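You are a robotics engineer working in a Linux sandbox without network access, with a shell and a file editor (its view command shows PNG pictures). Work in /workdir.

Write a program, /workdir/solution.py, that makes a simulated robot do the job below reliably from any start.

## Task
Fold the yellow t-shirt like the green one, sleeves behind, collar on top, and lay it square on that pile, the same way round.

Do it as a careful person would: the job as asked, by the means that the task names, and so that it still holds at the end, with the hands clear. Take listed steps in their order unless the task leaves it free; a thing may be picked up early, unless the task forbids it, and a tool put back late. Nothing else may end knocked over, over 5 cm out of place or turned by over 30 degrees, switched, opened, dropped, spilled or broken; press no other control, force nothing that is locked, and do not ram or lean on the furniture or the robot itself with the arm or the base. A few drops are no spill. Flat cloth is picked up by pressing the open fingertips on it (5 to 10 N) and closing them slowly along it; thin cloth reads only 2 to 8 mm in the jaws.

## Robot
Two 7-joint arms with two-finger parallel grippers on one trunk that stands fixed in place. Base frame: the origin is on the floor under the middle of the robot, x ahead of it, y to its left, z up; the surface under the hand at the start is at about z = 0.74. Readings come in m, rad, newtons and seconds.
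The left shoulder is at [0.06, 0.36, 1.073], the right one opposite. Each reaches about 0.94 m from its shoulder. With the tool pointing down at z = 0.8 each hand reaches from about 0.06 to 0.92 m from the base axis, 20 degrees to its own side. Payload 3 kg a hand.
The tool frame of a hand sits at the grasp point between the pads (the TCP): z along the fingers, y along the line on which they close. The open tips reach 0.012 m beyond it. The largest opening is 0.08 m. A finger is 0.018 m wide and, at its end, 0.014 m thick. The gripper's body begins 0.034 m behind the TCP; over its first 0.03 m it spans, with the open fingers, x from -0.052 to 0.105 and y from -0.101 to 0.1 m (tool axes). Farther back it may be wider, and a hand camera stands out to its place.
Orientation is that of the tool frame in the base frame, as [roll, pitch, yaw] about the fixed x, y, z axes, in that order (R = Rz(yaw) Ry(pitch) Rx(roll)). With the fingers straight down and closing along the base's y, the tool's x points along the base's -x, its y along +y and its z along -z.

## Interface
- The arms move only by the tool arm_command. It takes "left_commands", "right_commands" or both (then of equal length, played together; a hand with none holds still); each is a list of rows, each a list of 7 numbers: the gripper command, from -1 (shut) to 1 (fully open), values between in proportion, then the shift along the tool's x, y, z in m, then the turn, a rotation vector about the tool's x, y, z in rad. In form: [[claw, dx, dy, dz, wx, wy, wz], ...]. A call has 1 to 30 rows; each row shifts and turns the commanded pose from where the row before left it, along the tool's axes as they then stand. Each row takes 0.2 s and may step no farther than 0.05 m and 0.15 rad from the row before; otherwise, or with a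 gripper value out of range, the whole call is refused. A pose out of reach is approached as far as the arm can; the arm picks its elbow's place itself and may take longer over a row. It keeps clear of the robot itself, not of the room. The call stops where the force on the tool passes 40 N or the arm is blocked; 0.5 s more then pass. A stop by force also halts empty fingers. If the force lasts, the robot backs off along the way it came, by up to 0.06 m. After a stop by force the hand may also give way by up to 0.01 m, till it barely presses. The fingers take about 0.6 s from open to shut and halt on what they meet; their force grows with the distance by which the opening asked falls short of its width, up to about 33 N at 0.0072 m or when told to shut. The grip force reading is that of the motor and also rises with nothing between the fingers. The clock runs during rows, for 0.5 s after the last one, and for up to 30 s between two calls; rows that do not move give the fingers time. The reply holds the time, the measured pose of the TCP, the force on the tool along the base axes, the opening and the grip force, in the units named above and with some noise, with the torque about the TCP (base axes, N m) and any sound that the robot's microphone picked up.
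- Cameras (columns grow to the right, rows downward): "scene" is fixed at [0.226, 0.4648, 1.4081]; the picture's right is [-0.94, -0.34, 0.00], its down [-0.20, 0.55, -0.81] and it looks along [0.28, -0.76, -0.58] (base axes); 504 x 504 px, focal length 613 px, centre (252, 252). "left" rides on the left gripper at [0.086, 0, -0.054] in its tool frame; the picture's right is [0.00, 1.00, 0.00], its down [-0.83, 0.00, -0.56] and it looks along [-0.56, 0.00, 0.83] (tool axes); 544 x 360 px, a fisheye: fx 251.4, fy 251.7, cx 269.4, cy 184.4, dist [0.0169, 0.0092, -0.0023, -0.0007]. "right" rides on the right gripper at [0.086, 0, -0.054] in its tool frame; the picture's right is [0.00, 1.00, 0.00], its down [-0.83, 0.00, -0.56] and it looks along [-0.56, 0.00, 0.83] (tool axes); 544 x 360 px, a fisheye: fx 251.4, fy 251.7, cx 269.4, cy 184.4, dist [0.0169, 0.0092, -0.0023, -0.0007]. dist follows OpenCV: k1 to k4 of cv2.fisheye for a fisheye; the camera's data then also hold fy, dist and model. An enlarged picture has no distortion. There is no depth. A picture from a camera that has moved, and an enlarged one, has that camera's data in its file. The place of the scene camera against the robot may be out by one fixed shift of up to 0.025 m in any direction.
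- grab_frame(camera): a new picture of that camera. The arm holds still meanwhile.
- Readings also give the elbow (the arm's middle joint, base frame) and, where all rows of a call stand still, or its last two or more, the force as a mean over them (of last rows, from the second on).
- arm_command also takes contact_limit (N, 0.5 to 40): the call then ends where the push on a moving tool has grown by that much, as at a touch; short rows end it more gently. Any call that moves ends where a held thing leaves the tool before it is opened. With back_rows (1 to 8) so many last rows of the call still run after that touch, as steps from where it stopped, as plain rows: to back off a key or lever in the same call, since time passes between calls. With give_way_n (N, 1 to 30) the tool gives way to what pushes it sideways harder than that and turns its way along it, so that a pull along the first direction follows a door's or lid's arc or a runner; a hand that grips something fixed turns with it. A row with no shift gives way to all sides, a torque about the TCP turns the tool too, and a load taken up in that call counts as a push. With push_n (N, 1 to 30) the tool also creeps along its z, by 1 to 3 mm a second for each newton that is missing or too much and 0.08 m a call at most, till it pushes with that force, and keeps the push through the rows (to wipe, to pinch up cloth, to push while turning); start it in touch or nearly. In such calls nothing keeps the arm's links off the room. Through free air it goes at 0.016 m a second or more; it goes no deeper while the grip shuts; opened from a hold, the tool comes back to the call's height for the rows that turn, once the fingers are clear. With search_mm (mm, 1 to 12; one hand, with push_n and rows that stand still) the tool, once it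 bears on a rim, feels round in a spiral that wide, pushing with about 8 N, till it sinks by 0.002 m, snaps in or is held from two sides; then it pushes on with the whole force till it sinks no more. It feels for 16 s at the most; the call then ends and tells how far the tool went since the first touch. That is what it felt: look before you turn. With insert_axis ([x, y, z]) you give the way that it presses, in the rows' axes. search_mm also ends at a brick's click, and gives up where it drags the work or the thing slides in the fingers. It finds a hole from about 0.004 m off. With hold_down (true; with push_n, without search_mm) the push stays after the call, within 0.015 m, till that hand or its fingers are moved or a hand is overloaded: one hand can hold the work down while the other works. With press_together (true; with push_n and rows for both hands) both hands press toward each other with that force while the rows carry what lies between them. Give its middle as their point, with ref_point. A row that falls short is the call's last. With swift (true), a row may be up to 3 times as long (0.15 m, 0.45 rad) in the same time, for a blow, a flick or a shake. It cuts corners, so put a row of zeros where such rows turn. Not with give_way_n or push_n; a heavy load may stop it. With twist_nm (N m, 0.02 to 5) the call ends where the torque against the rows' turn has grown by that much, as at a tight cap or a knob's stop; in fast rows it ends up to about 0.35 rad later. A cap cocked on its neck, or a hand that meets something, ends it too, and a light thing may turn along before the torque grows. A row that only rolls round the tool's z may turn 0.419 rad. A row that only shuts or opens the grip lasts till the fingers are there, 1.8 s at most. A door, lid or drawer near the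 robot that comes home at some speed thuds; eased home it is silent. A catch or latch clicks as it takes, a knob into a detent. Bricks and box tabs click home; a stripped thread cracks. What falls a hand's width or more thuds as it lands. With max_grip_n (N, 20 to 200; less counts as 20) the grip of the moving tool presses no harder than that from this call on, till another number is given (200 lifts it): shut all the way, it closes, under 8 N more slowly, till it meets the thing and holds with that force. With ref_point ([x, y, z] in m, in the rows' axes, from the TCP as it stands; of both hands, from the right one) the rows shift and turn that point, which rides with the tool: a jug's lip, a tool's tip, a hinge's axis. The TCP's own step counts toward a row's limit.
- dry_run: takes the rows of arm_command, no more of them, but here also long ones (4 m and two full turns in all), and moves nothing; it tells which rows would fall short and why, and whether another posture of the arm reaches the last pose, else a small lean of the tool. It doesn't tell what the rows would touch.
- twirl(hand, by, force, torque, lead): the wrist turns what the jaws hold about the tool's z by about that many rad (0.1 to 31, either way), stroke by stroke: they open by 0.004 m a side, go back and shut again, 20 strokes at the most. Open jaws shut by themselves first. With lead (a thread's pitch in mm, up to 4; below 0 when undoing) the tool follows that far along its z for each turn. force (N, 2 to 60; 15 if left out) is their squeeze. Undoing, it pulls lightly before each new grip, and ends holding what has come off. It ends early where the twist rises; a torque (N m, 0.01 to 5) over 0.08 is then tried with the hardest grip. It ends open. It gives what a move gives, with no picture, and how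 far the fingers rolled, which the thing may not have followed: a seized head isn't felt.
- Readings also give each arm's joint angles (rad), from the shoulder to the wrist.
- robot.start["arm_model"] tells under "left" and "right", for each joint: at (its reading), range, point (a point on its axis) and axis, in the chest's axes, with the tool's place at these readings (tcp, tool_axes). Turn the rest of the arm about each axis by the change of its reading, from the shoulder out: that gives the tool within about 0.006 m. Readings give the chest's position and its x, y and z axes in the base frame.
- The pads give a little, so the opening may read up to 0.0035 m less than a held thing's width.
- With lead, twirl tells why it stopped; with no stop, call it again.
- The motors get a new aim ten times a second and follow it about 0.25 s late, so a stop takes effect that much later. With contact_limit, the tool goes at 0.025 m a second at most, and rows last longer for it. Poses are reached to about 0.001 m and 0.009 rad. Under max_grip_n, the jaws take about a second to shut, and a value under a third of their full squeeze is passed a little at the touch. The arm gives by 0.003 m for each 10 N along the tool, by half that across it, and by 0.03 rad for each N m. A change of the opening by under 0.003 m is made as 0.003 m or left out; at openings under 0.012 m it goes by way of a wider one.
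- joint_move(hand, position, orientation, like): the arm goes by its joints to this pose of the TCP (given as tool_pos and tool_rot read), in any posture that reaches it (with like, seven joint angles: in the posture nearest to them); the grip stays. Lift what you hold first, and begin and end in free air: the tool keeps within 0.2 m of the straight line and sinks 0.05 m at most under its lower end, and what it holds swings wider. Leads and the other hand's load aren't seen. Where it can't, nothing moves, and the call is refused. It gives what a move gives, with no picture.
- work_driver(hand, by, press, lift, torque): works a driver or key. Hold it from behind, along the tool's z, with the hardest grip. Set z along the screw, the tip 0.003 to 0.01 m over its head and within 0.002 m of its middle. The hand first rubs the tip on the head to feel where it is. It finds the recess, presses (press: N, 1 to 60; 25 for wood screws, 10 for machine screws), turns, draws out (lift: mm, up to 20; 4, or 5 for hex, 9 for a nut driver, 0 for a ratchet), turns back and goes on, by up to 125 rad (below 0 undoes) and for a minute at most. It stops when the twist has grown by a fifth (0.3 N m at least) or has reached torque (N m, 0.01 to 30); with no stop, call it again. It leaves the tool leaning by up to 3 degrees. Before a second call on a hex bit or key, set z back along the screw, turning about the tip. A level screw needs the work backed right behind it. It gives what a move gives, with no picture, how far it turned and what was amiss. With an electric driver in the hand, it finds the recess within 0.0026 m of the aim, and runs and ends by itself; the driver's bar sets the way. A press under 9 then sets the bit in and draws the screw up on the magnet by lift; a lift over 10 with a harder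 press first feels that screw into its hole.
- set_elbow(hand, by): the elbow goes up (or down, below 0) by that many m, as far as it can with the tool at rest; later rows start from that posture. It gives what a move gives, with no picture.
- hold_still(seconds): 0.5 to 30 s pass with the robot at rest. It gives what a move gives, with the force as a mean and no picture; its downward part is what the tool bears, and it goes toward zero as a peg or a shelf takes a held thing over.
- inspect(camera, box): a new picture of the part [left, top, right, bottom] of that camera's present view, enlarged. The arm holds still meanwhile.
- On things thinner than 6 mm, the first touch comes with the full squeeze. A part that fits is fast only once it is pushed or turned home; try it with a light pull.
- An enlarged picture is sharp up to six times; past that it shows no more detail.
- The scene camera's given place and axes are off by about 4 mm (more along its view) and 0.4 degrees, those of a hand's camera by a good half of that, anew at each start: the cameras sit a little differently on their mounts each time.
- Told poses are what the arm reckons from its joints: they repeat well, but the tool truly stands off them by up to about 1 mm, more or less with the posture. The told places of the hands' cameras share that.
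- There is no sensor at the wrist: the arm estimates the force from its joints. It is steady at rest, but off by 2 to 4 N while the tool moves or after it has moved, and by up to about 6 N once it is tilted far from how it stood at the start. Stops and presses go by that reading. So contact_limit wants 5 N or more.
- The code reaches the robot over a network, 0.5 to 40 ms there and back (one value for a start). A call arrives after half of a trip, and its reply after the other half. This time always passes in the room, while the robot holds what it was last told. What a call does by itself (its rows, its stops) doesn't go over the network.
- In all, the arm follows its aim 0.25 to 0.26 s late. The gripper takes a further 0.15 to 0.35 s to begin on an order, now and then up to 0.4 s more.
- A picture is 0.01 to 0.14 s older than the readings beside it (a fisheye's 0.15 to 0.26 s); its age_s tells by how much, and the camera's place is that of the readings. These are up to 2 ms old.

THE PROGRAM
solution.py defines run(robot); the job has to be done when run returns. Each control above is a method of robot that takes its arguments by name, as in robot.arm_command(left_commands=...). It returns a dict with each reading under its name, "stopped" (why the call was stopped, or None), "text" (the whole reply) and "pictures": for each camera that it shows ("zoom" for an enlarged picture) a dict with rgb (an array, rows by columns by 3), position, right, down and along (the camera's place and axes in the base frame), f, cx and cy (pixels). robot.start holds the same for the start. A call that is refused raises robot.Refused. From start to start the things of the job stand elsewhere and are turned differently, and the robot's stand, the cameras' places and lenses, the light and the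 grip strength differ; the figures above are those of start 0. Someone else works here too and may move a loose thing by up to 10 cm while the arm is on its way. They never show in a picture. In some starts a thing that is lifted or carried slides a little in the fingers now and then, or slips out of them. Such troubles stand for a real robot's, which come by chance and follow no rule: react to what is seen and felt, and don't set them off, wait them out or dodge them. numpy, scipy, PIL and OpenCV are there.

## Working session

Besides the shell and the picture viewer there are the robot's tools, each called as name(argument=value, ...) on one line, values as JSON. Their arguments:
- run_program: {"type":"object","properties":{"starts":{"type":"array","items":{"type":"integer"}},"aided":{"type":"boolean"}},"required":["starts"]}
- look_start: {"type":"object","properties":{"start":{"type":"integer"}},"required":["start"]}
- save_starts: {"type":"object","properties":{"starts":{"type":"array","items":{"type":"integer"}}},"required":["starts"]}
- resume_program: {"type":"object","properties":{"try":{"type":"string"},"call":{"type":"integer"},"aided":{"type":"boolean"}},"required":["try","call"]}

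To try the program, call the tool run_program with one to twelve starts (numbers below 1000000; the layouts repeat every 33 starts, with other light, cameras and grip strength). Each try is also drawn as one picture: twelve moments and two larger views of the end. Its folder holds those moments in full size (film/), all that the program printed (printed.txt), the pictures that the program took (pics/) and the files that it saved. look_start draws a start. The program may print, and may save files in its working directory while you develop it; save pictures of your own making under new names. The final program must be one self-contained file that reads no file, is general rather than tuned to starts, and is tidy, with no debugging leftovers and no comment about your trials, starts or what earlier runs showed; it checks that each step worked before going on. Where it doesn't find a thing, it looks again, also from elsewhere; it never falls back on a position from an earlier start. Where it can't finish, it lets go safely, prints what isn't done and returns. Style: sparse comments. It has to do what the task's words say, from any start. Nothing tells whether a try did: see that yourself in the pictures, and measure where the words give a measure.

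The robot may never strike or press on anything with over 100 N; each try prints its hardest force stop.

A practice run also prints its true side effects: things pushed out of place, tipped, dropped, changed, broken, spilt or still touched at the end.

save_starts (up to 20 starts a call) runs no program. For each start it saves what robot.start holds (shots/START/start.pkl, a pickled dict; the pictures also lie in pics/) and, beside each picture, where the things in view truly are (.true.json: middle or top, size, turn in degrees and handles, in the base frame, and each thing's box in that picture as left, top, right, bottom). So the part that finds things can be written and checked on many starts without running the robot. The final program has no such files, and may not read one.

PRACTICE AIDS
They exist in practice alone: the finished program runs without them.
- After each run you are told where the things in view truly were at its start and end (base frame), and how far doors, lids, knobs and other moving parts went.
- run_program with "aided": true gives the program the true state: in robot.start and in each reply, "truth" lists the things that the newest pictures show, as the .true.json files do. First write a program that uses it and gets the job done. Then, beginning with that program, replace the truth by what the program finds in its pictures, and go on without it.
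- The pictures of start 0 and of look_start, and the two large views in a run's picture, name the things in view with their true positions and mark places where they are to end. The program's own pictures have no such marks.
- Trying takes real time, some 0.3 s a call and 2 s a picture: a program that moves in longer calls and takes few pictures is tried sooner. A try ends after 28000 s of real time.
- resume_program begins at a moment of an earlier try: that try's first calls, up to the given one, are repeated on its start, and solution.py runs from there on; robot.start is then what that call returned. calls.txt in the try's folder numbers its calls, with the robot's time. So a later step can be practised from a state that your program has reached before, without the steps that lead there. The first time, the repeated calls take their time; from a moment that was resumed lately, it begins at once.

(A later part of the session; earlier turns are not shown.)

```bash
cd /workdir; for s in 0 1 7 8 14 17; do echo "=== $s"; cut -c1-330 runs/020_start$s/log.txt; done
```

```text
=== 0
site 0.236 -0.534 0.456 [0.42, -0.331] [0.42, -0.038]
   swing [-0.287, -0.547, 0.421, 2.434, 0.228, 1.224, 1.57] [-0.276, -0.543, 0.41, 2.433, 0.222, 1.225, 1.574]
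   pile [0.417, -0.329] 174.289 [0.215, 0.18] notch [-0.002, 0.006]
pile [0.421, -0.329] -5.711 wall -0.54 0.08900000154972076 [([0.417, -0.329], -6.0), ([0.427, -0.332], -9.0)]
free goal [0.461, -0.284] strip at 0.123 0.088
   swing [-0.285, -0.547, 0.423, 2.433, 0.229, 1.224, 1.573] [-0.274, -0.543, 0.412, 2.433, 0.222, 1.225, 1.578]
   pile [0.417, -0.329] 174.806 [0.215, 0.181] notch [-0.002, 0.007]
pile [0.422, -0.33] -5.194 wall -0.54 0.10499999672174454 [([0.417, -0.329], -6.0), ([0.427, -0.332], -9.0)]
goal [0.462, -0.285] strain 0.045
stroke 1 [0.365, -0.436] [0.471, 0.882] 0.059 -95.194
   swing [2.021, 0.726, -1.78, 2.937, 0.913, 0.673, 1.006] [2.026, 0.757, -1.768, 2.944, 0.956, 0.688, 0.983]
  down t=17.6/37 | l [0.478 0.249 1.202] F[0.8, -0.6, -0.3] w0.0801 | r [ 0.364 -0.436  0.764] F[-1.0, -1.1, 0.1] w0.0699 el -0.19 arm -0.486
  slid t=19.2/40 | l [0.478 0.249 1.202] F[0.8, -0.9, -0.6] w0.0801 | r [ 0.395 -0.379  0.765] F[-1.6, -1.6, 0.8] w0.0699 el -0.16 arm -0.383
   swing [-0.244, -0.518, 0.496, 2.396, 0.254, 1.221, 1.677] [-0.236, -0.515, 0.489, 2.395, 0.248, 1.22, 1.679]
   pile [0.433, -0.278] -180.0 [0.214, 0.176] notch [0.0, 0.008]
pile [0.438, -0.278] 0.0 wall -0.54 0.09000000357627869 [([0.434, -0.275], -2.0), ([0.439, -0.288], -4.0)]
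goal [0.438, -0.278] strain 0
dry fold 1 [0.438, -0.278] [0.523, -0.097]
shoulders t=32.0/63 | l [ 0.446 -0.075  0.858] F[1.4, -0.6, 0.2] w0.0363 | r [ 0.598 -0.076  0.86 ] F[-0.2, -0.1, -0.2] w0.0363 el -0.3 arm -0.426
turned t=38.6/71 | l [0.55  0.009 1.221] F[1.7, -1.6, -1.6] w0.0363 | r [ 0.549 -0.161  1.22 ] F[0.4, -0.7, 0.6] w0.0363 el -0.34 arm -0.454
[0.012, -0.157, 0.279, 1.88, 0.246, 1.363, -1.328]
   swing [-0.155, -0.167, 0.434, 1.879, 0.268, 1.366, -1.344] [-0.112, -0.164, 0.394, 1.878, 0.258, 1.367, -1.339]
swung t=40.3/74 | l [0.55  0.009 1.221] F[2.0, -1.3, -0.8] w0.0363 | r [ 0.549 -0.162  1.22 ] F[0.4, -0.2, 0.0] w0.0363 el -0.33 arm -0.449
leg t=42.8/77 | l [ 0.478 -0.193  1.222] F[1.4, -0.2, 0.3] w0.0363 | r [ 0.478 -0.361  1.222] F[0.5, -0.2, -0.5] w0.0363 el -0.33 arm -0.496
leg t=44.3/79 | l [ 0.478 -0.194  1.192] F[1.5, 0.2, 0.5] w0.0363 | r [ 0.478 -0.364  1.192] F[0.0, -2.2, -0.4] w0.0363 el -0.33 arm -0.499
leg t=45.2/81 | l [ 0.433 -0.193  1.153] F[2.3, -0.1, 1.0] w0.0363 | r [ 0.433 -0.363  1.152] F[1.2, -0.2, 0.0] w0.0363 el -0.33 arm -0.495
leg t=46.8/83 | l [ 0.308 -0.192  1.021] F[1.4, -1.0, 1.0] w0.0363 | r [ 0.308 -0.363  1.022] F[-0.4, -0.6, -0.5] w0.0363 el -0.32 arm -0.495
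leg t=48.5/85 | l [ 0.364 -0.194  1.001] F[2.1, 1.2, 0.8] w0.0363 | r [ 0.364 -0.362  1.002] F[-0.7, 0.2, 0.0] w0.0363 el -0.33 arm -0.497
leg t=49.5/86 | l [ 0.422 -0.192  0.971] F[1.0, 0.3, 0.5] w0.0363 | r [ 0.421 -0.364  0.972] F[0.1, -0.3, -1.4] w0.0363 el -0.35 arm -0.501
leg t=51.2/89 | l [ 0.466 -0.193  0.926] F[-0.1, -0.3, 1.4] w0.0363 | r [ 0.466 -0.363  0.926] F[-0.2, 0.0, 0.4] w0.0363 el -0.36 arm -0.504
leg t=52.3/91 | l [ 0.489 -0.193  0.876] F[1.5, 0.1, 0.7] w0.0363 | r [ 0.489 -0.364  0.875] F[-0.8, -0.1, -1.3] w0.0363 el -0.37 arm -0.505
   swing [-0.261, -0.534, 0.462, 2.206, 0.232, 1.427, 1.68] [-0.271, -0.534, 0.468, 2.203, 0.236, 1.431, 1.677]
stroke 3 [0.473, -0.167] [-0.301, -0.954] 0.054 -90.0
   swing [1.793, 0.484, -1.227, 2.412, 0.191, 0.778, 1.977] [1.791, 0.478, -1.225, 2.414, 0.182, 0.777, 1.99]
  down t=68.6/127 | l [0.483 0.25  1.201] F[0.7, -1.4, -0.7] w0.0801 | r [ 0.473 -0.165  0.765] F[-1.1, -0.9, 0.7] w0.0702 el -0.1 arm -0.473
  slid t=70.1/144 | l [0.482 0.251 1.201] F[0.5, -1.2, -0.2] w0.0801 | r [ 0.455 -0.222  0.766] F[-1.7, 3.4, 10.5] w0.0702 el -0.11 arm -0.281
   swing [-0.3, -0.561, 0.391, 2.241, 0.206, 1.429, 1.577] [-0.29, -0.56, 0.382, 2.243, 0.204, 1.426, 1.58]
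back [0.427, -0.326] 1.548 home [0.422, -0.33] -5.194
off 0.006
   swing [-0.064, -0.949, 0.202, 2.633, 0.165, 1.449, -0.465] [-0.04, -0.946, 0.187, 2.634, 0.15, 1.445, -0.452]
end t=79.3/168 | l [0.483 0.25  1.201] F[0.5, -1.4, 0.0] w0.0801 | r [ 0.33 -0.3   1.15] F[-0.3, -1.1, -0.2] w0.0702 el -0.34 arm -0.455
=== 1
site 0.428 -0.628 0.37 [0.652, -0.454] [0.699, -0.16]
   swing [1.041, 0.284, -1.233, 1.796, 0.281, 1.261, 1.304] [1.004, 0.265, -1.185, 1.794, 0.258, 1.26, 1.319]
   pile [0.641, -0.438] 36.027 [0.219, 0.18] notch [0.01, -0.001]
pile [0.645, -0.435] 36.027 wall -0.638 0.125 [([0.641, -0.439], 34.0), ([0.645, -0.434], 32.0)]
free goal [0.625, -0.315] strip at 0.131 0.096
   swing [1.143, 0.254, -1.29, 1.832, 0.258, 1.248, 1.349] [1.11, 0.232, -1.246, 1.831, 0.232, 1.246, 1.367]
   pile [0.64, -0.439] 35.538 [0.22, 0.181] notch [0.011, -0.001]
pile [0.644, -0.436] 35.538 wall -0.64 0.13199999928474426 [([0.641, -0.439], 34.0), ([0.645, -0.434], 32.0)]
goal [0.604, -0.331] strain 0.197
stroke 1 [0.685, -0.543] [-0.356, 0.934] 0.112 -54.462
   swing [0.877, 1.123, -1.269, 1.887, 1.187, 0.972, 0.094] [0.859, 1.07, -1.229, 1.894, 1.134, 0.925, 0.11]
  down t=13.0/32 | l [0.4  0.12 1.25] F[1.7, -0.7, 0.6] w0.0799 | r [ 0.685 -0.544  0.764] F[-1.4, -1.1, 1.5] w0.07 el -0.22 arm -0.54
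  slid t=15.5/68 | l [0.4  0.12 1.25] F[0.6, -0.7, 1.2] w0.0799 | r [ 0.644 -0.432  0.764] F[0.4, -2.5, 2.8] w0.07 el -0.15 arm -0.439
   swing [-1.309, -0.17, 1.388, 1.969, 0.179, 1.208, 1.584] [-1.274, -0.145, 1.363, 1.97, 0.154, 1.203, 1.602]
   pile [0.59, -0.339] 39.806 [0.218, 0.178] notch [0.008, -0.001]
pile [0.594, -0.336] 39.806 wall -0.64 0.08799999952316284 [([0.59, -0.34], 39.0), ([0.599, -0.346], 37.0)]
goal [0.594, -0.321] strain 0.01
dry fold -1 [0.594, -0.321] [0.548, 0.307]
shoulders t=27.2/94 | l [0.624 0.286 0.862] F[1.1, 0.1, -0.8] w0.0362 | r [0.472 0.289 0.864] F[-0.5, -1.0, 1.0] w0.0356 el -0.13 arm -0.459
   dry right hand would fall short: row 4, 5, 6, 7, 8 (row 4: the arm would meet the other arm; short by 0.052 m and 0.0 rad; another posture of the arm reaches the last pose)
TROUBLE the arms would meet
   dry right hand would fall short: row 1, 2 (row 1: the arm would meet the other arm; short by 0.047 m and 0.0 rad; no clear posture reaches the last pose from here; it does with the tool turned by [0.262, 0.0, 0.052] rad about the base axes)
   dry left hand would fall short: row 3, 4 (row 3: the arm would meet the other arm; short by 0.062 m and 0.367 rad; no clear posture reaches the last pose from here)
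=== 7
site 0.288 -0.58 0.416 [0.547, -0.437] [0.557, -0.102]
   swing [-0.81, -0.287, 0.706, 2.177, 0.199, 1.192, 1.372] [-0.766, -0.276, 0.668, 2.176, 0.182, 1.19, 1.389]
   pile [0.541, -0.423] 20.556 [0.221, 0.179] notch [0.011, -0.001]
pile [0.546, -0.421] 20.556 wall -0.588 0.10499999672174454 [([0.539, -0.424], 19.0), ([0.547, -0.414], 16.0)]
free goal [0.546, -0.286] strip at 0.144 0.109
   swing [-0.777, -0.291, 0.691, 2.183, 0.198, 1.192, 1.39] [-0.756, -0.286, 0.674, 2.185, 0.188, 1.19, 1.4]
   pile [0.54, -0.422] 19.179 [0.218, 0.18] notch [0.009, -0.001]
pile [0.545, -0.42] 19.179 wall -0.588 0.10100000351667404 [([0.539, -0.424], 19.0), ([0.547, -0.414], 16.0)]
goal [0.605, -0.33] strain 0.143
stroke 0 [0.433, -0.428] [0.742, 0.67] 0.105 19.179
   swing [1.7, 0.607, -1.706, 2.815, 1.625, 0.69, -1.727] [1.698, 0.614, -1.702, 2.817, 1.632, 0.695, -1.726]
   !! [array([ 0.433, -0.428,  0.764])] ["right joints allow a turn about the tool's z of: [4.363, -2.094]", "stopped in row 6 (right hand): the force on the tool changed by as much as was asked; the commanded pose now lies on the row's line, as far along as the tool got"]
trouble t=16.4/37 | l [0.402 0.118 1.25 ] F[1.8, 0.3, -0.5] w0.0802 | r [ 0.433 -0.429  0.794] F[-0.4, 1.8, 4.6] w0.0699 el -0.17 arm -0.494
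   swing [-0.77, -0.292, 0.686, 2.185, 0.198, 1.191, 1.392] [-0.719, -0.281, 0.641, 2.185, 0.182, 1.19, 1.405]
   pile [0.541, -0.423] 20.556 [0.22, 0.179] notch [0.011, -0.001]
pile [0.546, -0.421] 20.556 wall -0.588 0.0989999994635582 [([0.539, -0.424], 19.0), ([0.548, -0.414], 16.0)]
goal [0.606, -0.331] strain 0.148
stroke 0 [0.437, -0.428] [0.726, 0.688] 0.105 20.556
   swing [1.681, 0.609, -1.696, 2.804, 1.617, 0.703, -1.747] [1.682, 0.614, -1.696, 2.805, 1.623, 0.709, -1.751]
   !! [array([ 0.437, -0.428,  0.764])] ["right joints allow a turn about the tool's z of: [4.363, -2.094]", "stopped in row 6 (right hand): the force on the tool changed by as much as was asked; the commanded pose now lies on the row's line, as far along as the tool got"]
trouble t=32.5/63 | l [0.402 0.119 1.25 ] F[0.1, -1.1, -0.3] w0.0802 | r [ 0.437 -0.427  0.795] F[2.9, 0.6, 5.6] w0.0699 el -0.17 arm -0.487
   swing [-0.777, -0.29, 0.692, 2.183, 0.198, 1.192, 1.39] [-0.744, -0.284, 0.661, 2.187, 0.19, 1.187, 1.398]
   pile [0.541, -0.423] 20.323 [0.22, 0.18] notch [0.01, -0.001]
pile [0.546, -0.421] 20.323 wall -0.588 0.11800000071525574 [([0.539, -0.424], 19.0), ([0.547, -0.414], 16.0)]
goal [0.606, -0.331] strain 0.147
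stroke 0 [0.436, -0.428] [0.728, 0.685] 0.105 20.323
   swing [1.685, 0.608, -1.698, 2.806, 1.618, 0.701, -1.744] [1.686, 0.613, -1.7, 2.808, 1.618, 0.707, -1.738]
   !! [array([ 0.436, -0.428,  0.764])] ["right joints allow a turn about the tool's z of: [4.363, -2.094]", "stopped in row 6 (right hand): the force on the tool changed by as much as was asked; the commanded pose now lies on the row's line, as far along as the tool got"]
trouble t=48.6/87 | l [0.402 0.118 1.25 ] F[1.8, -0.9, -0.1] w0.0802 | r [ 0.436 -0.429  0.795] F[0.6, 0.8, 4.0] w0.0699 el -0.17 arm -0.487
   swing [-0.777, -0.291, 0.691, 2.183, 0.198, 1.192, 1.39] [-0.726, -0.276, 0.646, 2.182, 0.182, 1.192, 1.401]
   pile [0.542, -0.423] 21.371 [0.221, 0.179] notch [0.011, -0.001]
pile [0.546, -0.421] 21.371 wall -0.588 0.125 [([0.539, -0.424], 19.0), ([0.547, -0.414], 16.0)]
goal [0.606, -0.331] strain 0.15
stroke 0 [0.439, -0.428] [0.716, 0.698] 0.106 21.371
   swing [1.67, 0.61, -1.69, 2.798, 1.612, 0.711, -1.758] [1.67, 0.611, -1.691, 2.796, 1.604, 0.716, -1.754]
   !! [array([ 0.439, -0.428,  0.764])] ["right joints allow a turn about the tool's z of: [4.363, -2.094]", 'stops so far: 1, the hardest at 40 N', 'stopped in row 7 (right hand): the force on the tool passed its limit at 40 N (the readings are from after the stop); the commanded pose is now the measured one']
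trouble t=64.5/112 | l [0.402 0.119 1.25 ] F[1.9, 0.6, -0.1] w0.0802 | r [ 0.437 -0.428  0.792] F[0.6, 0.4, 6.4] w0.0699 el -0.17 arm -0.488
   swing [-0.782, -0.289, 0.696, 2.181, 0.198, 1.192, 1.39] [-0.744, -0.283, 0.663, 2.183, 0.183, 1.189, 1.405]
   pile [0.54, -0.422] 19.29 [0.219, 0.18] notch [0.009, -0.001]
pile [0.545, -0.42] 19.29 wall -0.588 0.10000000149011612 [([0.539, -0.424], 19.0), ([0.547, -0.414], 16.0)]
goal [0.605, -0.33] strain 0.144
stroke 0 [0.434, -0.428] [0.741, 0.672] 0.105 19.29
   swing [1.698, 0.607, -1.705, 2.814, 1.624, 0.691, -1.729] [1.693, 0.621, -1.702, 2.813, 1.628, 0.707, -1.728]
   !! [array([ 0.434, -0.428,  0.764])] ["right joints allow a turn about the tool's z of: [4.363, -2.094]", 'stops so far: 2, the hardest at 40 N', 'stopped in row 6 (right hand): the force on the tool passed its limit at 40 N (the readings are from after the stop); the commanded pose is now the measured one']
trouble t=80.4/136 | l [0.402 0.118 1.25 ] F[0.6, 0.9, -2.3] w0.0802 | r [ 0.434 -0.428  0.792] F[-0.3, 1.8, 5.3] w0.0699 el -0.16 arm -0.487
TROUBLE the pile could not be brought within reach
dry fold -1 [0.545, -0.3] [0.547, 0.309]
shoulders t=87.6/147 | l [0.624 0.288 0.86 ] F[2.1, -0.2, 0.3] w0.0357 | r [0.468 0.289 0.861] F[0.0, -1.3, 3.2] w0.0353 el -0.03 arm -0.426
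turned t=95.5/158 | l [ 0.522 -0.021  1.22 ] F[0.0, 0.0, 0.3] w0.0357 | r [ 0.578 -0.181  1.219] F[1.2, 1.1, -0.7] w0.0353 el -0.3 arm -0.415
[1.988, 0.173, -1.829, 1.73, 0.365, 1.499, -1.794]
   swing [-0.351, -0.046, 0.596, 1.739, 0.226, 1.462, -1.69] [-0.124, -0.038, 0.377, 1.737, 0.215, 1.463, -1.681]
swung t=100.1/163 | l [ 0.522 -0.021  1.22 ] F[0.5, -0.4, 0.6] w0.0357 | r [ 0.578 -0.181  1.219] F[1.9, -0.9, -0.6] w0.0353 el -0.34 arm -0.456
leg t=101.6/165 | l [ 0.553 -0.208  1.222] F[0.6, -0.1, -0.5] w0.0357 | r [ 0.61  -0.368  1.222] F[0.1, 0.2, 1.2] w0.0353 el -0.36 arm -0.509
leg t=102.4/167 | l [ 0.555 -0.207  1.192] F[2.2, -1.9, -1.2] w0.0357 | r [ 0.611 -0.367  1.192] F[1.1, -0.3, 2.1] w0.0353 el -0.36 arm -0.506
leg t=103.5/168 | l [ 0.513 -0.221  1.152] F[1.3, -1.2, -0.7] w0.0357 | r [ 0.569 -0.383  1.151] F[0.6, 0.5, -0.5] w0.0353 el -0.36 arm -0.515
leg t=105.2/171 | l [ 0.394 -0.263  1.022] F[2.5, -0.5, 0.1] w0.0357 | r [ 0.45  -0.424  1.023] F[1.7, 0.1, -0.3] w0.0353 el -0.35 arm -0.531
leg t=106.2/172 | l [ 0.448 -0.245  1.001] F[0.1, -1.7, 0.5] w0.0357 | r [ 0.504 -0.404  1.   ] F[1.1, 1.2, -0.5] w0.0353 el -0.37 arm -0.519
leg t=107.9/174 | l [ 0.501 -0.227  0.973] F[1.0, 1.5, -1.1] w0.0357 | r [ 0.557 -0.387  0.973] F[-0.4, -1.7, -0.9] w0.0353 el -0.38 arm -0.507
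leg t=109.0/176 | l [ 0.543 -0.21   0.927] F[0.0, -1.5, -0.6] w0.0357 | r [ 0.6   -0.371  0.925] F[0.1, -1.1, -0.1] w0.0353 el -0.38 arm -0.499
leg t=109.9/177 | l [ 0.565 -0.204  0.876] F[1.8, -0.4, 0.3] w0.0357 | r [ 0.621 -0.364  0.876] F[1.2, 0.4, -0.2] w0.0353 el -0.39 arm -0.506
   swing [-0.755, -0.31, 0.636, 2.002, 0.185, 1.395, 1.396] [-0.682, -0.297, 0.578, 2.004, 0.159, 1.388, 1.412]
off 0.0
   swing [-0.064, -0.949, 0.202, 2.633, 0.165, 1.449, -0.465] [-0.03, -0.946, 0.18, 2.634, 0.143, 1.442, -0.445]
end t=122.8/196 | l [0.48 0.25 1.2 ] F[-0.3, -0.5, -0.7] w0.0802 | r [ 0.331 -0.3    1.15 ] F[1.0, -1.8, 0.4] w0.0353 el -0.34 arm -0.488
=== 8
site 0.436 -0.534 0.46 [0.606, -0.382] [0.686, 0.009]
   swing [-1.372, -0.193, 1.35, 1.98, 0.202, 1.21, 1.473] [-1.349, -0.148, 1.342, 1.976, 0.155, 1.206, 1.504]
   pile [0.6, -0.373] 169.461 [0.211, 0.179] notch [-0.002, 0.009]
pile [0.605, -0.373] -10.539 wall -0.536 0.11400000005960464 [([0.599, -0.378], -11.0), ([0.609, -0.38], -13.0)]
free goal [0.585, -0.268] strip at 0.147 0.112
   swing [-1.343, -0.189, 1.339, 1.982, 0.197, 1.209, 1.492] [-1.323, -0.171, 1.328, 1.979, 0.176, 1.21, 1.506]
   pile [0.599, -0.373] 169.563 [0.212, 0.179] notch [-0.002, 0.01]
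pile [0.604, -0.373] -10.437 wall -0.536 0.12399999797344208 [([0.599, -0.378], -11.0), ([0.609, -0.38], -13.0)]
goal [0.584, -0.268] strain 0.174
stroke 1 [0.626, -0.491] [-0.187, 0.982] 0.107 -100.437
   swing [1.062, 0.789, -1.146, 2.093, 0.707, 0.847, 1.269] [1.061, 0.789, -1.147, 2.093, 0.709, 0.85, 1.262]
  down t=16.3/36 | l [0.401 0.12  1.249] F[0.9, -1.0, 1.4] w0.0799 | r [ 0.626 -0.491  0.764] F[1.5, -0.4, 0.6] w0.07 el -0.22 arm -0.507
  slid t=18.6/41 | l [0.401 0.12  1.249] F[0.0, -1.7, 1.8] w0.0799 | r [ 0.605 -0.38   0.764] F[0.9, 0.3, -1.0] w0.07 el -0.16 arm -0.417
   swing [-1.006, -0.148, 1.217, 1.996, 0.149, 1.2, 1.724] [-0.977, -0.136, 1.194, 1.995, 0.133, 1.203, 1.738]
   pile [0.584, -0.272] 173.418 [0.215, 0.176] notch [-0.0, 0.008]
pile [0.589, -0.273] -6.582 wall -0.536 0.0860000029206276 [([0.584, -0.27], -8.0), ([0.596, -0.285], -9.0)]
goal [0.589, -0.273] strain 0
dry fold -1 [0.589, -0.273] [0.556, 0.316]
shoulders t=32.4/63 | l [0.633 0.295 0.86 ] F[2.4, -1.1, 1.8] w0.036 | r [0.484 0.297 0.86 ] F[1.7, 1.2, 0.7] w0.0364 el -0.11 arm -0.445
   dry right hand would fall short: row 3, 4, 5, 6, 7, 8 (row 3: the arm would meet the other arm; short by 0.005 m and 0.0 rad; another posture of the arm reaches the last pose)
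TROUBLE the arms would meet
   dry right hand would fall short: row 1, 2 (row 1: the arm would meet the other arm; short by 0.047 m and 0.0 rad; no clear posture reaches the last pose from here; it does with the tool turned by [0.262, 0.0, 0.052] rad about the base axes)
   dry left hand would fall short: row 2, 3, 4 (row 2: the arm would meet the other arm; short by 0.004 m and 0.017 rad; no clear posture reaches the last pose from here)
=== 14
site 0.432 -0.54 0.464 [0.726, -0.366] [0.589, -0.048]
   swing [0.827, 0.285, -0.855, 1.682, 0.223, 1.277, 1.497] [0.845, 0.29, -0.874, 1.682, 0.23, 1.278, 1.494]
   pile [0.705, -0.357] 160.017 [0.215, 0.179] notch [-0.0, 0.01]
pile [0.71, -0.359] -19.983 wall -0.538 0.11999999731779099 [([0.712, -0.358], -22.0), ([0.721, -0.354], -24.0)]
free goal [0.59, -0.224] strip at 0.206 0.171
   swing [0.821, 0.282, -0.836, 1.68, 0.218, 1.277, 1.512] [0.848, 0.291, -0.871, 1.679, 0.232, 1.279, 1.504]
   pile [0.705, -0.357] 160.017 [0.215, 0.179] notch [-0.0, 0.01]
pile [0.71, -0.358] -19.983 wall -0.538 0.1120000034570694 [([0.712, -0.358], -22.0), ([0.721, -0.354], -24.0)]
goal [0.57, -0.268] strain 0.262
stroke 2 [0.829, -0.435] [-0.841, 0.541] 0.166 -19.983
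   swing [0.729, 1.483, -1.452, 1.304, 1.499, 1.283, -0.224] [0.716, 1.415, -1.372, 1.302, 1.408, 1.225, -0.216]
  down t=15.3/35 | l [0.401 0.12  1.249] F[0.5, -1.7, -1.5] w0.08 | r [ 0.829 -0.435  0.765] F[0.8, -0.6, 1.1] w0.0701 el -0.25 arm -0.492
  slid t=18.5/41 | l [0.401 0.12  1.249] F[0.8, -1.9, -0.4] w0.08 | r [ 0.678 -0.338  0.763] F[0.3, -1.6, 0.2] w0.0701 el -0.11 arm -0.373
   swing [-0.797, -0.173, 1.014, 2.042, 0.158, 1.196, 1.722] [-0.752, -0.161, 0.974, 2.042, 0.145, 1.194, 1.728]
   pile [0.558, -0.282] 169.38 [0.215, 0.179] notch [-0.001, 0.011]
pile [0.562, -0.283] -10.62 wall -0.538 0.08399999886751175 [([0.564, -0.283], -13.0), ([0.573, -0.287], -15.0)]
goal [0.562, -0.268] strain 0.005
dry fold 1 [0.562, -0.268] [0.552, -0.067]
shoulders t=32.2/63 | l [ 0.473 -0.046  0.859] F[0.1, -0.3, -0.2] w0.0362 | r [ 0.626 -0.047  0.86 ] F[0.6, -1.5, 0.3] w0.0355 el -0.38 arm -0.479
turned t=38.6/71 | l [0.578 0.016 1.22 ] F[1.0, -1.5, -1.1] w0.0362 | r [ 0.547 -0.151  1.22 ] F[-0.7, 0.5, 0.4] w0.0355 el -0.24 arm -0.358
[-0.937, -0.422, 1.061, 1.887, 0.565, 1.428, -1.356]
   swing [-0.114, -0.186, 0.418, 1.907, 0.26, 1.318, -1.139] [-0.117, -0.187, 0.421, 1.908, 0.264, 1.314, -1.136]
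swung t=40.9/74 | l [0.578 0.016 1.219] F[1.1, -0.9, -1.4] w0.0362 | r [ 0.547 -0.15   1.22 ] F[-0.9, 0.3, -0.2] w0.0355 el -0.33 arm -0.445
leg t=42.7/76 | l [ 0.618 -0.192  1.224] F[1.1, -1.3, -0.1] w0.0362 | r [ 0.587 -0.359  1.223] F[0.8, 0.9, -0.5] w0.0355 el -0.35 arm -0.499
leg t=43.6/77 | l [ 0.618 -0.192  1.19 ] F[0.8, -1.8, -0.8] w0.0362 | r [ 0.586 -0.36   1.192] F[0.8, -1.7, -0.1] w0.0355 el -0.35 arm -0.499
leg t=44.6/79 | l [ 0.573 -0.184  1.152] F[2.3, -0.7, -0.6] w0.0362 | r [ 0.542 -0.351  1.151] F[0.9, -0.8, -0.4] w0.0355 el -0.35 arm -0.494
leg t=47.0/82 | l [ 0.451 -0.161  1.023] F[0.5, 0.3, -0.9] w0.0362 | r [ 0.419 -0.328  1.023] F[0.5, -1.1, 1.7] w0.0355 el -0.34 arm -0.481
leg t=48.9/84 | l [ 0.505 -0.172  1.001] F[-0.3, -1.2, -1.8] w0.0362 | r [ 0.474 -0.338  1.   ] F[-0.4, 1.0, -0.4] w0.0355 el -0.36 arm -0.492
leg t=50.6/87 | l [ 0.561 -0.181  0.972] F[0.8, -1.2, -0.9] w0.0362 | r [ 0.53  -0.35   0.974] F[1.0, 0.0, -0.4] w0.0355 el -0.37 arm -0.504
leg t=51.8/88 | l [ 0.606 -0.19   0.926] F[0.9, -0.6, -2.6] w0.0362 | r [ 0.574 -0.357  0.925] F[0.4, 1.2, 1.2] w0.0355 el -0.39 arm -0.513
leg t=52.9/89 | l [ 0.628 -0.194  0.876] F[1.2, -1.0, -1.2] w0.0362 | r [ 0.597 -0.361  0.876] F[0.6, -0.2, -0.3] w0.0355 el -0.39 arm -0.517
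   swing [-0.692, -0.222, 0.848, 1.895, 0.169, 1.397, 1.685] [-0.63, -0.209, 0.796, 1.897, 0.152, 1.395, 1.7]
stroke 0 [0.434, -0.218] [0.891, -0.454] 0.165 -10.62
=== 17
site 0.236 -0.58 0.418 [0.447, -0.428] [0.458, -0.138]
   swing [-0.398, -0.547, 0.305, 2.456, 0.167, 1.217, 1.377] [-0.379, -0.543, 0.288, 2.456, 0.159, 1.213, 1.382]
   pile [0.447, -0.419] 165.964 [0.217, 0.179] notch [-0.0, 0.011]
pile [0.452, -0.42] -14.036 wall -0.588 0.09600000083446503 [([0.446, -0.42], -16.0), ([0.456, -0.419], -18.0)]
free goal [0.472, -0.315] strip at 0.106 0.071
   swing [-0.391, -0.545, 0.316, 2.453, 0.172, 1.217, 1.392] [-0.372, -0.541, 0.3, 2.454, 0.166, 1.213, 1.4]
   pile [0.447, -0.419] 165.964 [0.218, 0.179] notch [-0.0, 0.011]
pile [0.451, -0.42] -14.036 wall -0.588 0.09300000220537186 [([0.446, -0.42], -16.0), ([0.456, -0.419], -18.0)]
goal [0.391, -0.345] strain 0.114
stroke 2 [0.572, -0.51] [-0.799, 0.601] 0.093 -14.036
   swing [1.16, 0.737, -1.281, 2.357, 1.209, 0.695, -0.744] [1.136, 0.686, -1.253, 2.361, 1.162, 0.654, -0.726]
   !! [array([ 0.572, -0.51 ,  0.764])] ["right joints allow a turn about the tool's z of: [2.967, -4.363]", "stopped in row 3 (right hand): the force on the tool changed by as much as was asked; the commanded pose now lies on the row's line, as far along as the tool got"]
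trouble t=13.1/33 | l [0.401 0.119 1.25 ] F[0.1, 0.2, -0.3] w0.0799 | r [ 0.572 -0.502  0.817] F[-1.5, 4.9, 2.1] w0.07 el -0.21 arm -0.492
   swing [-0.39, -0.546, 0.315, 2.453, 0.172, 1.217, 1.392] [1.11, 0.648, -1.356, 2.34, 1.052, 0.714, -0.724]
TROUBLE stopped (right hand): the force on the tool passed its limit at 40 N (the readings are from after the stop); the commanded pose is now the measured one
dry fold -1 [0.471, -0.315] [0.547, 0.286]
shoulders t=21.5/47 | l [0.623 0.267 0.86 ] F[-0.5, -0.1, 0.6] w0.0364 | r [0.471 0.267 0.859] F[-0.9, -0.2, -1.6] w0.0357 el -0.04 arm -0.513
turned t=29.4/57 | l [ 0.571 -0.032  1.22 ] F[-0.7, -0.3, 0.8] w0.0364 | r [ 0.53  -0.198  1.219] F[0.8, -0.3, -1.5] w0.0357 el -0.25 arm -0.37
[2.356, 0.449, -2.286, 1.988, 0.534, 1.426, -1.367]
   swing [-0.143, -0.289, 0.357, 2.011, 0.289, 1.324, -1.182] [-0.136, -0.286, 0.351, 2.009, 0.286, 1.328, -1.182]
swung t=35.3/64 | l [ 0.57  -0.032  1.22 ] F[-1.2, -0.5, -0.1] w0.0364 | r [ 0.529 -0.198  1.219] F[0.6, -0.1, -0.4] w0.0357 el -0.33 arm -0.448
leg t=37.1/67 | l [ 0.532 -0.243  1.222] F[-2.0, -1.0, 0.9] w0.0364 | r [ 0.49  -0.408  1.222] F[1.0, 0.6, -0.2] w0.0357 el -0.34 arm -0.535
leg t=37.9/68 | l [ 0.53  -0.242  1.193] F[-0.5, -1.0, 1.4] w0.0364 | r [ 0.489 -0.407  1.192] F[0.3, -0.4, 0.0] w0.0357 el -0.34 arm -0.532
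leg t=39.6/70 | l [ 0.487 -0.232  1.152] F[-1.5, -1.0, 1.3] w0.0364 | r [ 0.447 -0.396  1.153] F[-0.2, -0.5, -0.9] w0.0357 el -0.33 arm -0.526
leg t=41.2/72 | l [ 0.367 -0.201  1.022] F[-0.8, -1.3, 0.4] w0.0364 | r [ 0.324 -0.366  1.022] F[0.9, -0.3, -0.4] w0.0357 el -0.32 arm -0.511
leg t=42.1/75 | l [ 0.42  -0.215  1.   ] F[-1.8, -0.9, 1.0] w0.0364 | r [ 0.38 -0.38  1.  ] F[-0.3, -0.2, -0.5] w0.0357 el -0.34 arm -0.526
leg t=43.1/76 | l [ 0.475 -0.228  0.973] F[-1.0, -0.8, 1.6] w0.0364 | r [ 0.435 -0.393  0.973] F[-0.1, -0.9, -0.5] w0.0357 el -0.36 arm -0.539
leg t=44.8/78 | l [ 0.519 -0.239  0.927] F[-1.5, -1.8, 0.3] w0.0364 | r [ 0.477 -0.405  0.925] F[-1.0, -0.5, -0.8] w0.0357 el -0.38 arm -0.55
leg t=45.9/80 | l [ 0.542 -0.246  0.875] F[-0.9, -1.7, 0.7] w0.0364 | r [ 0.501 -0.409  0.876] F[0.0, 0.1, -0.6] w0.0357 el -0.39 arm -0.556
   swing [-0.398, -0.558, 0.288, 2.26, 0.153, 1.423, 1.397] [-0.407, -0.559, 0.295, 2.26, 0.157, 1.424, 1.395]
off 0.0
   swing [-0.064, -0.949, 0.202, 2.633, 0.165, 1.449, -0.466] [-0.042, -0.948, 0.188, 2.634, 0.152, 1.445, -0.452]
end t=58.0/97 | l [0.479 0.25  1.2  ] F[0.0, 0.0, 1.3] w0.0799 | r [ 0.33 -0.3   1.15] F[0.9, -0.8, -0.2] w0.0357 el -0.34 arm -0.525
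```

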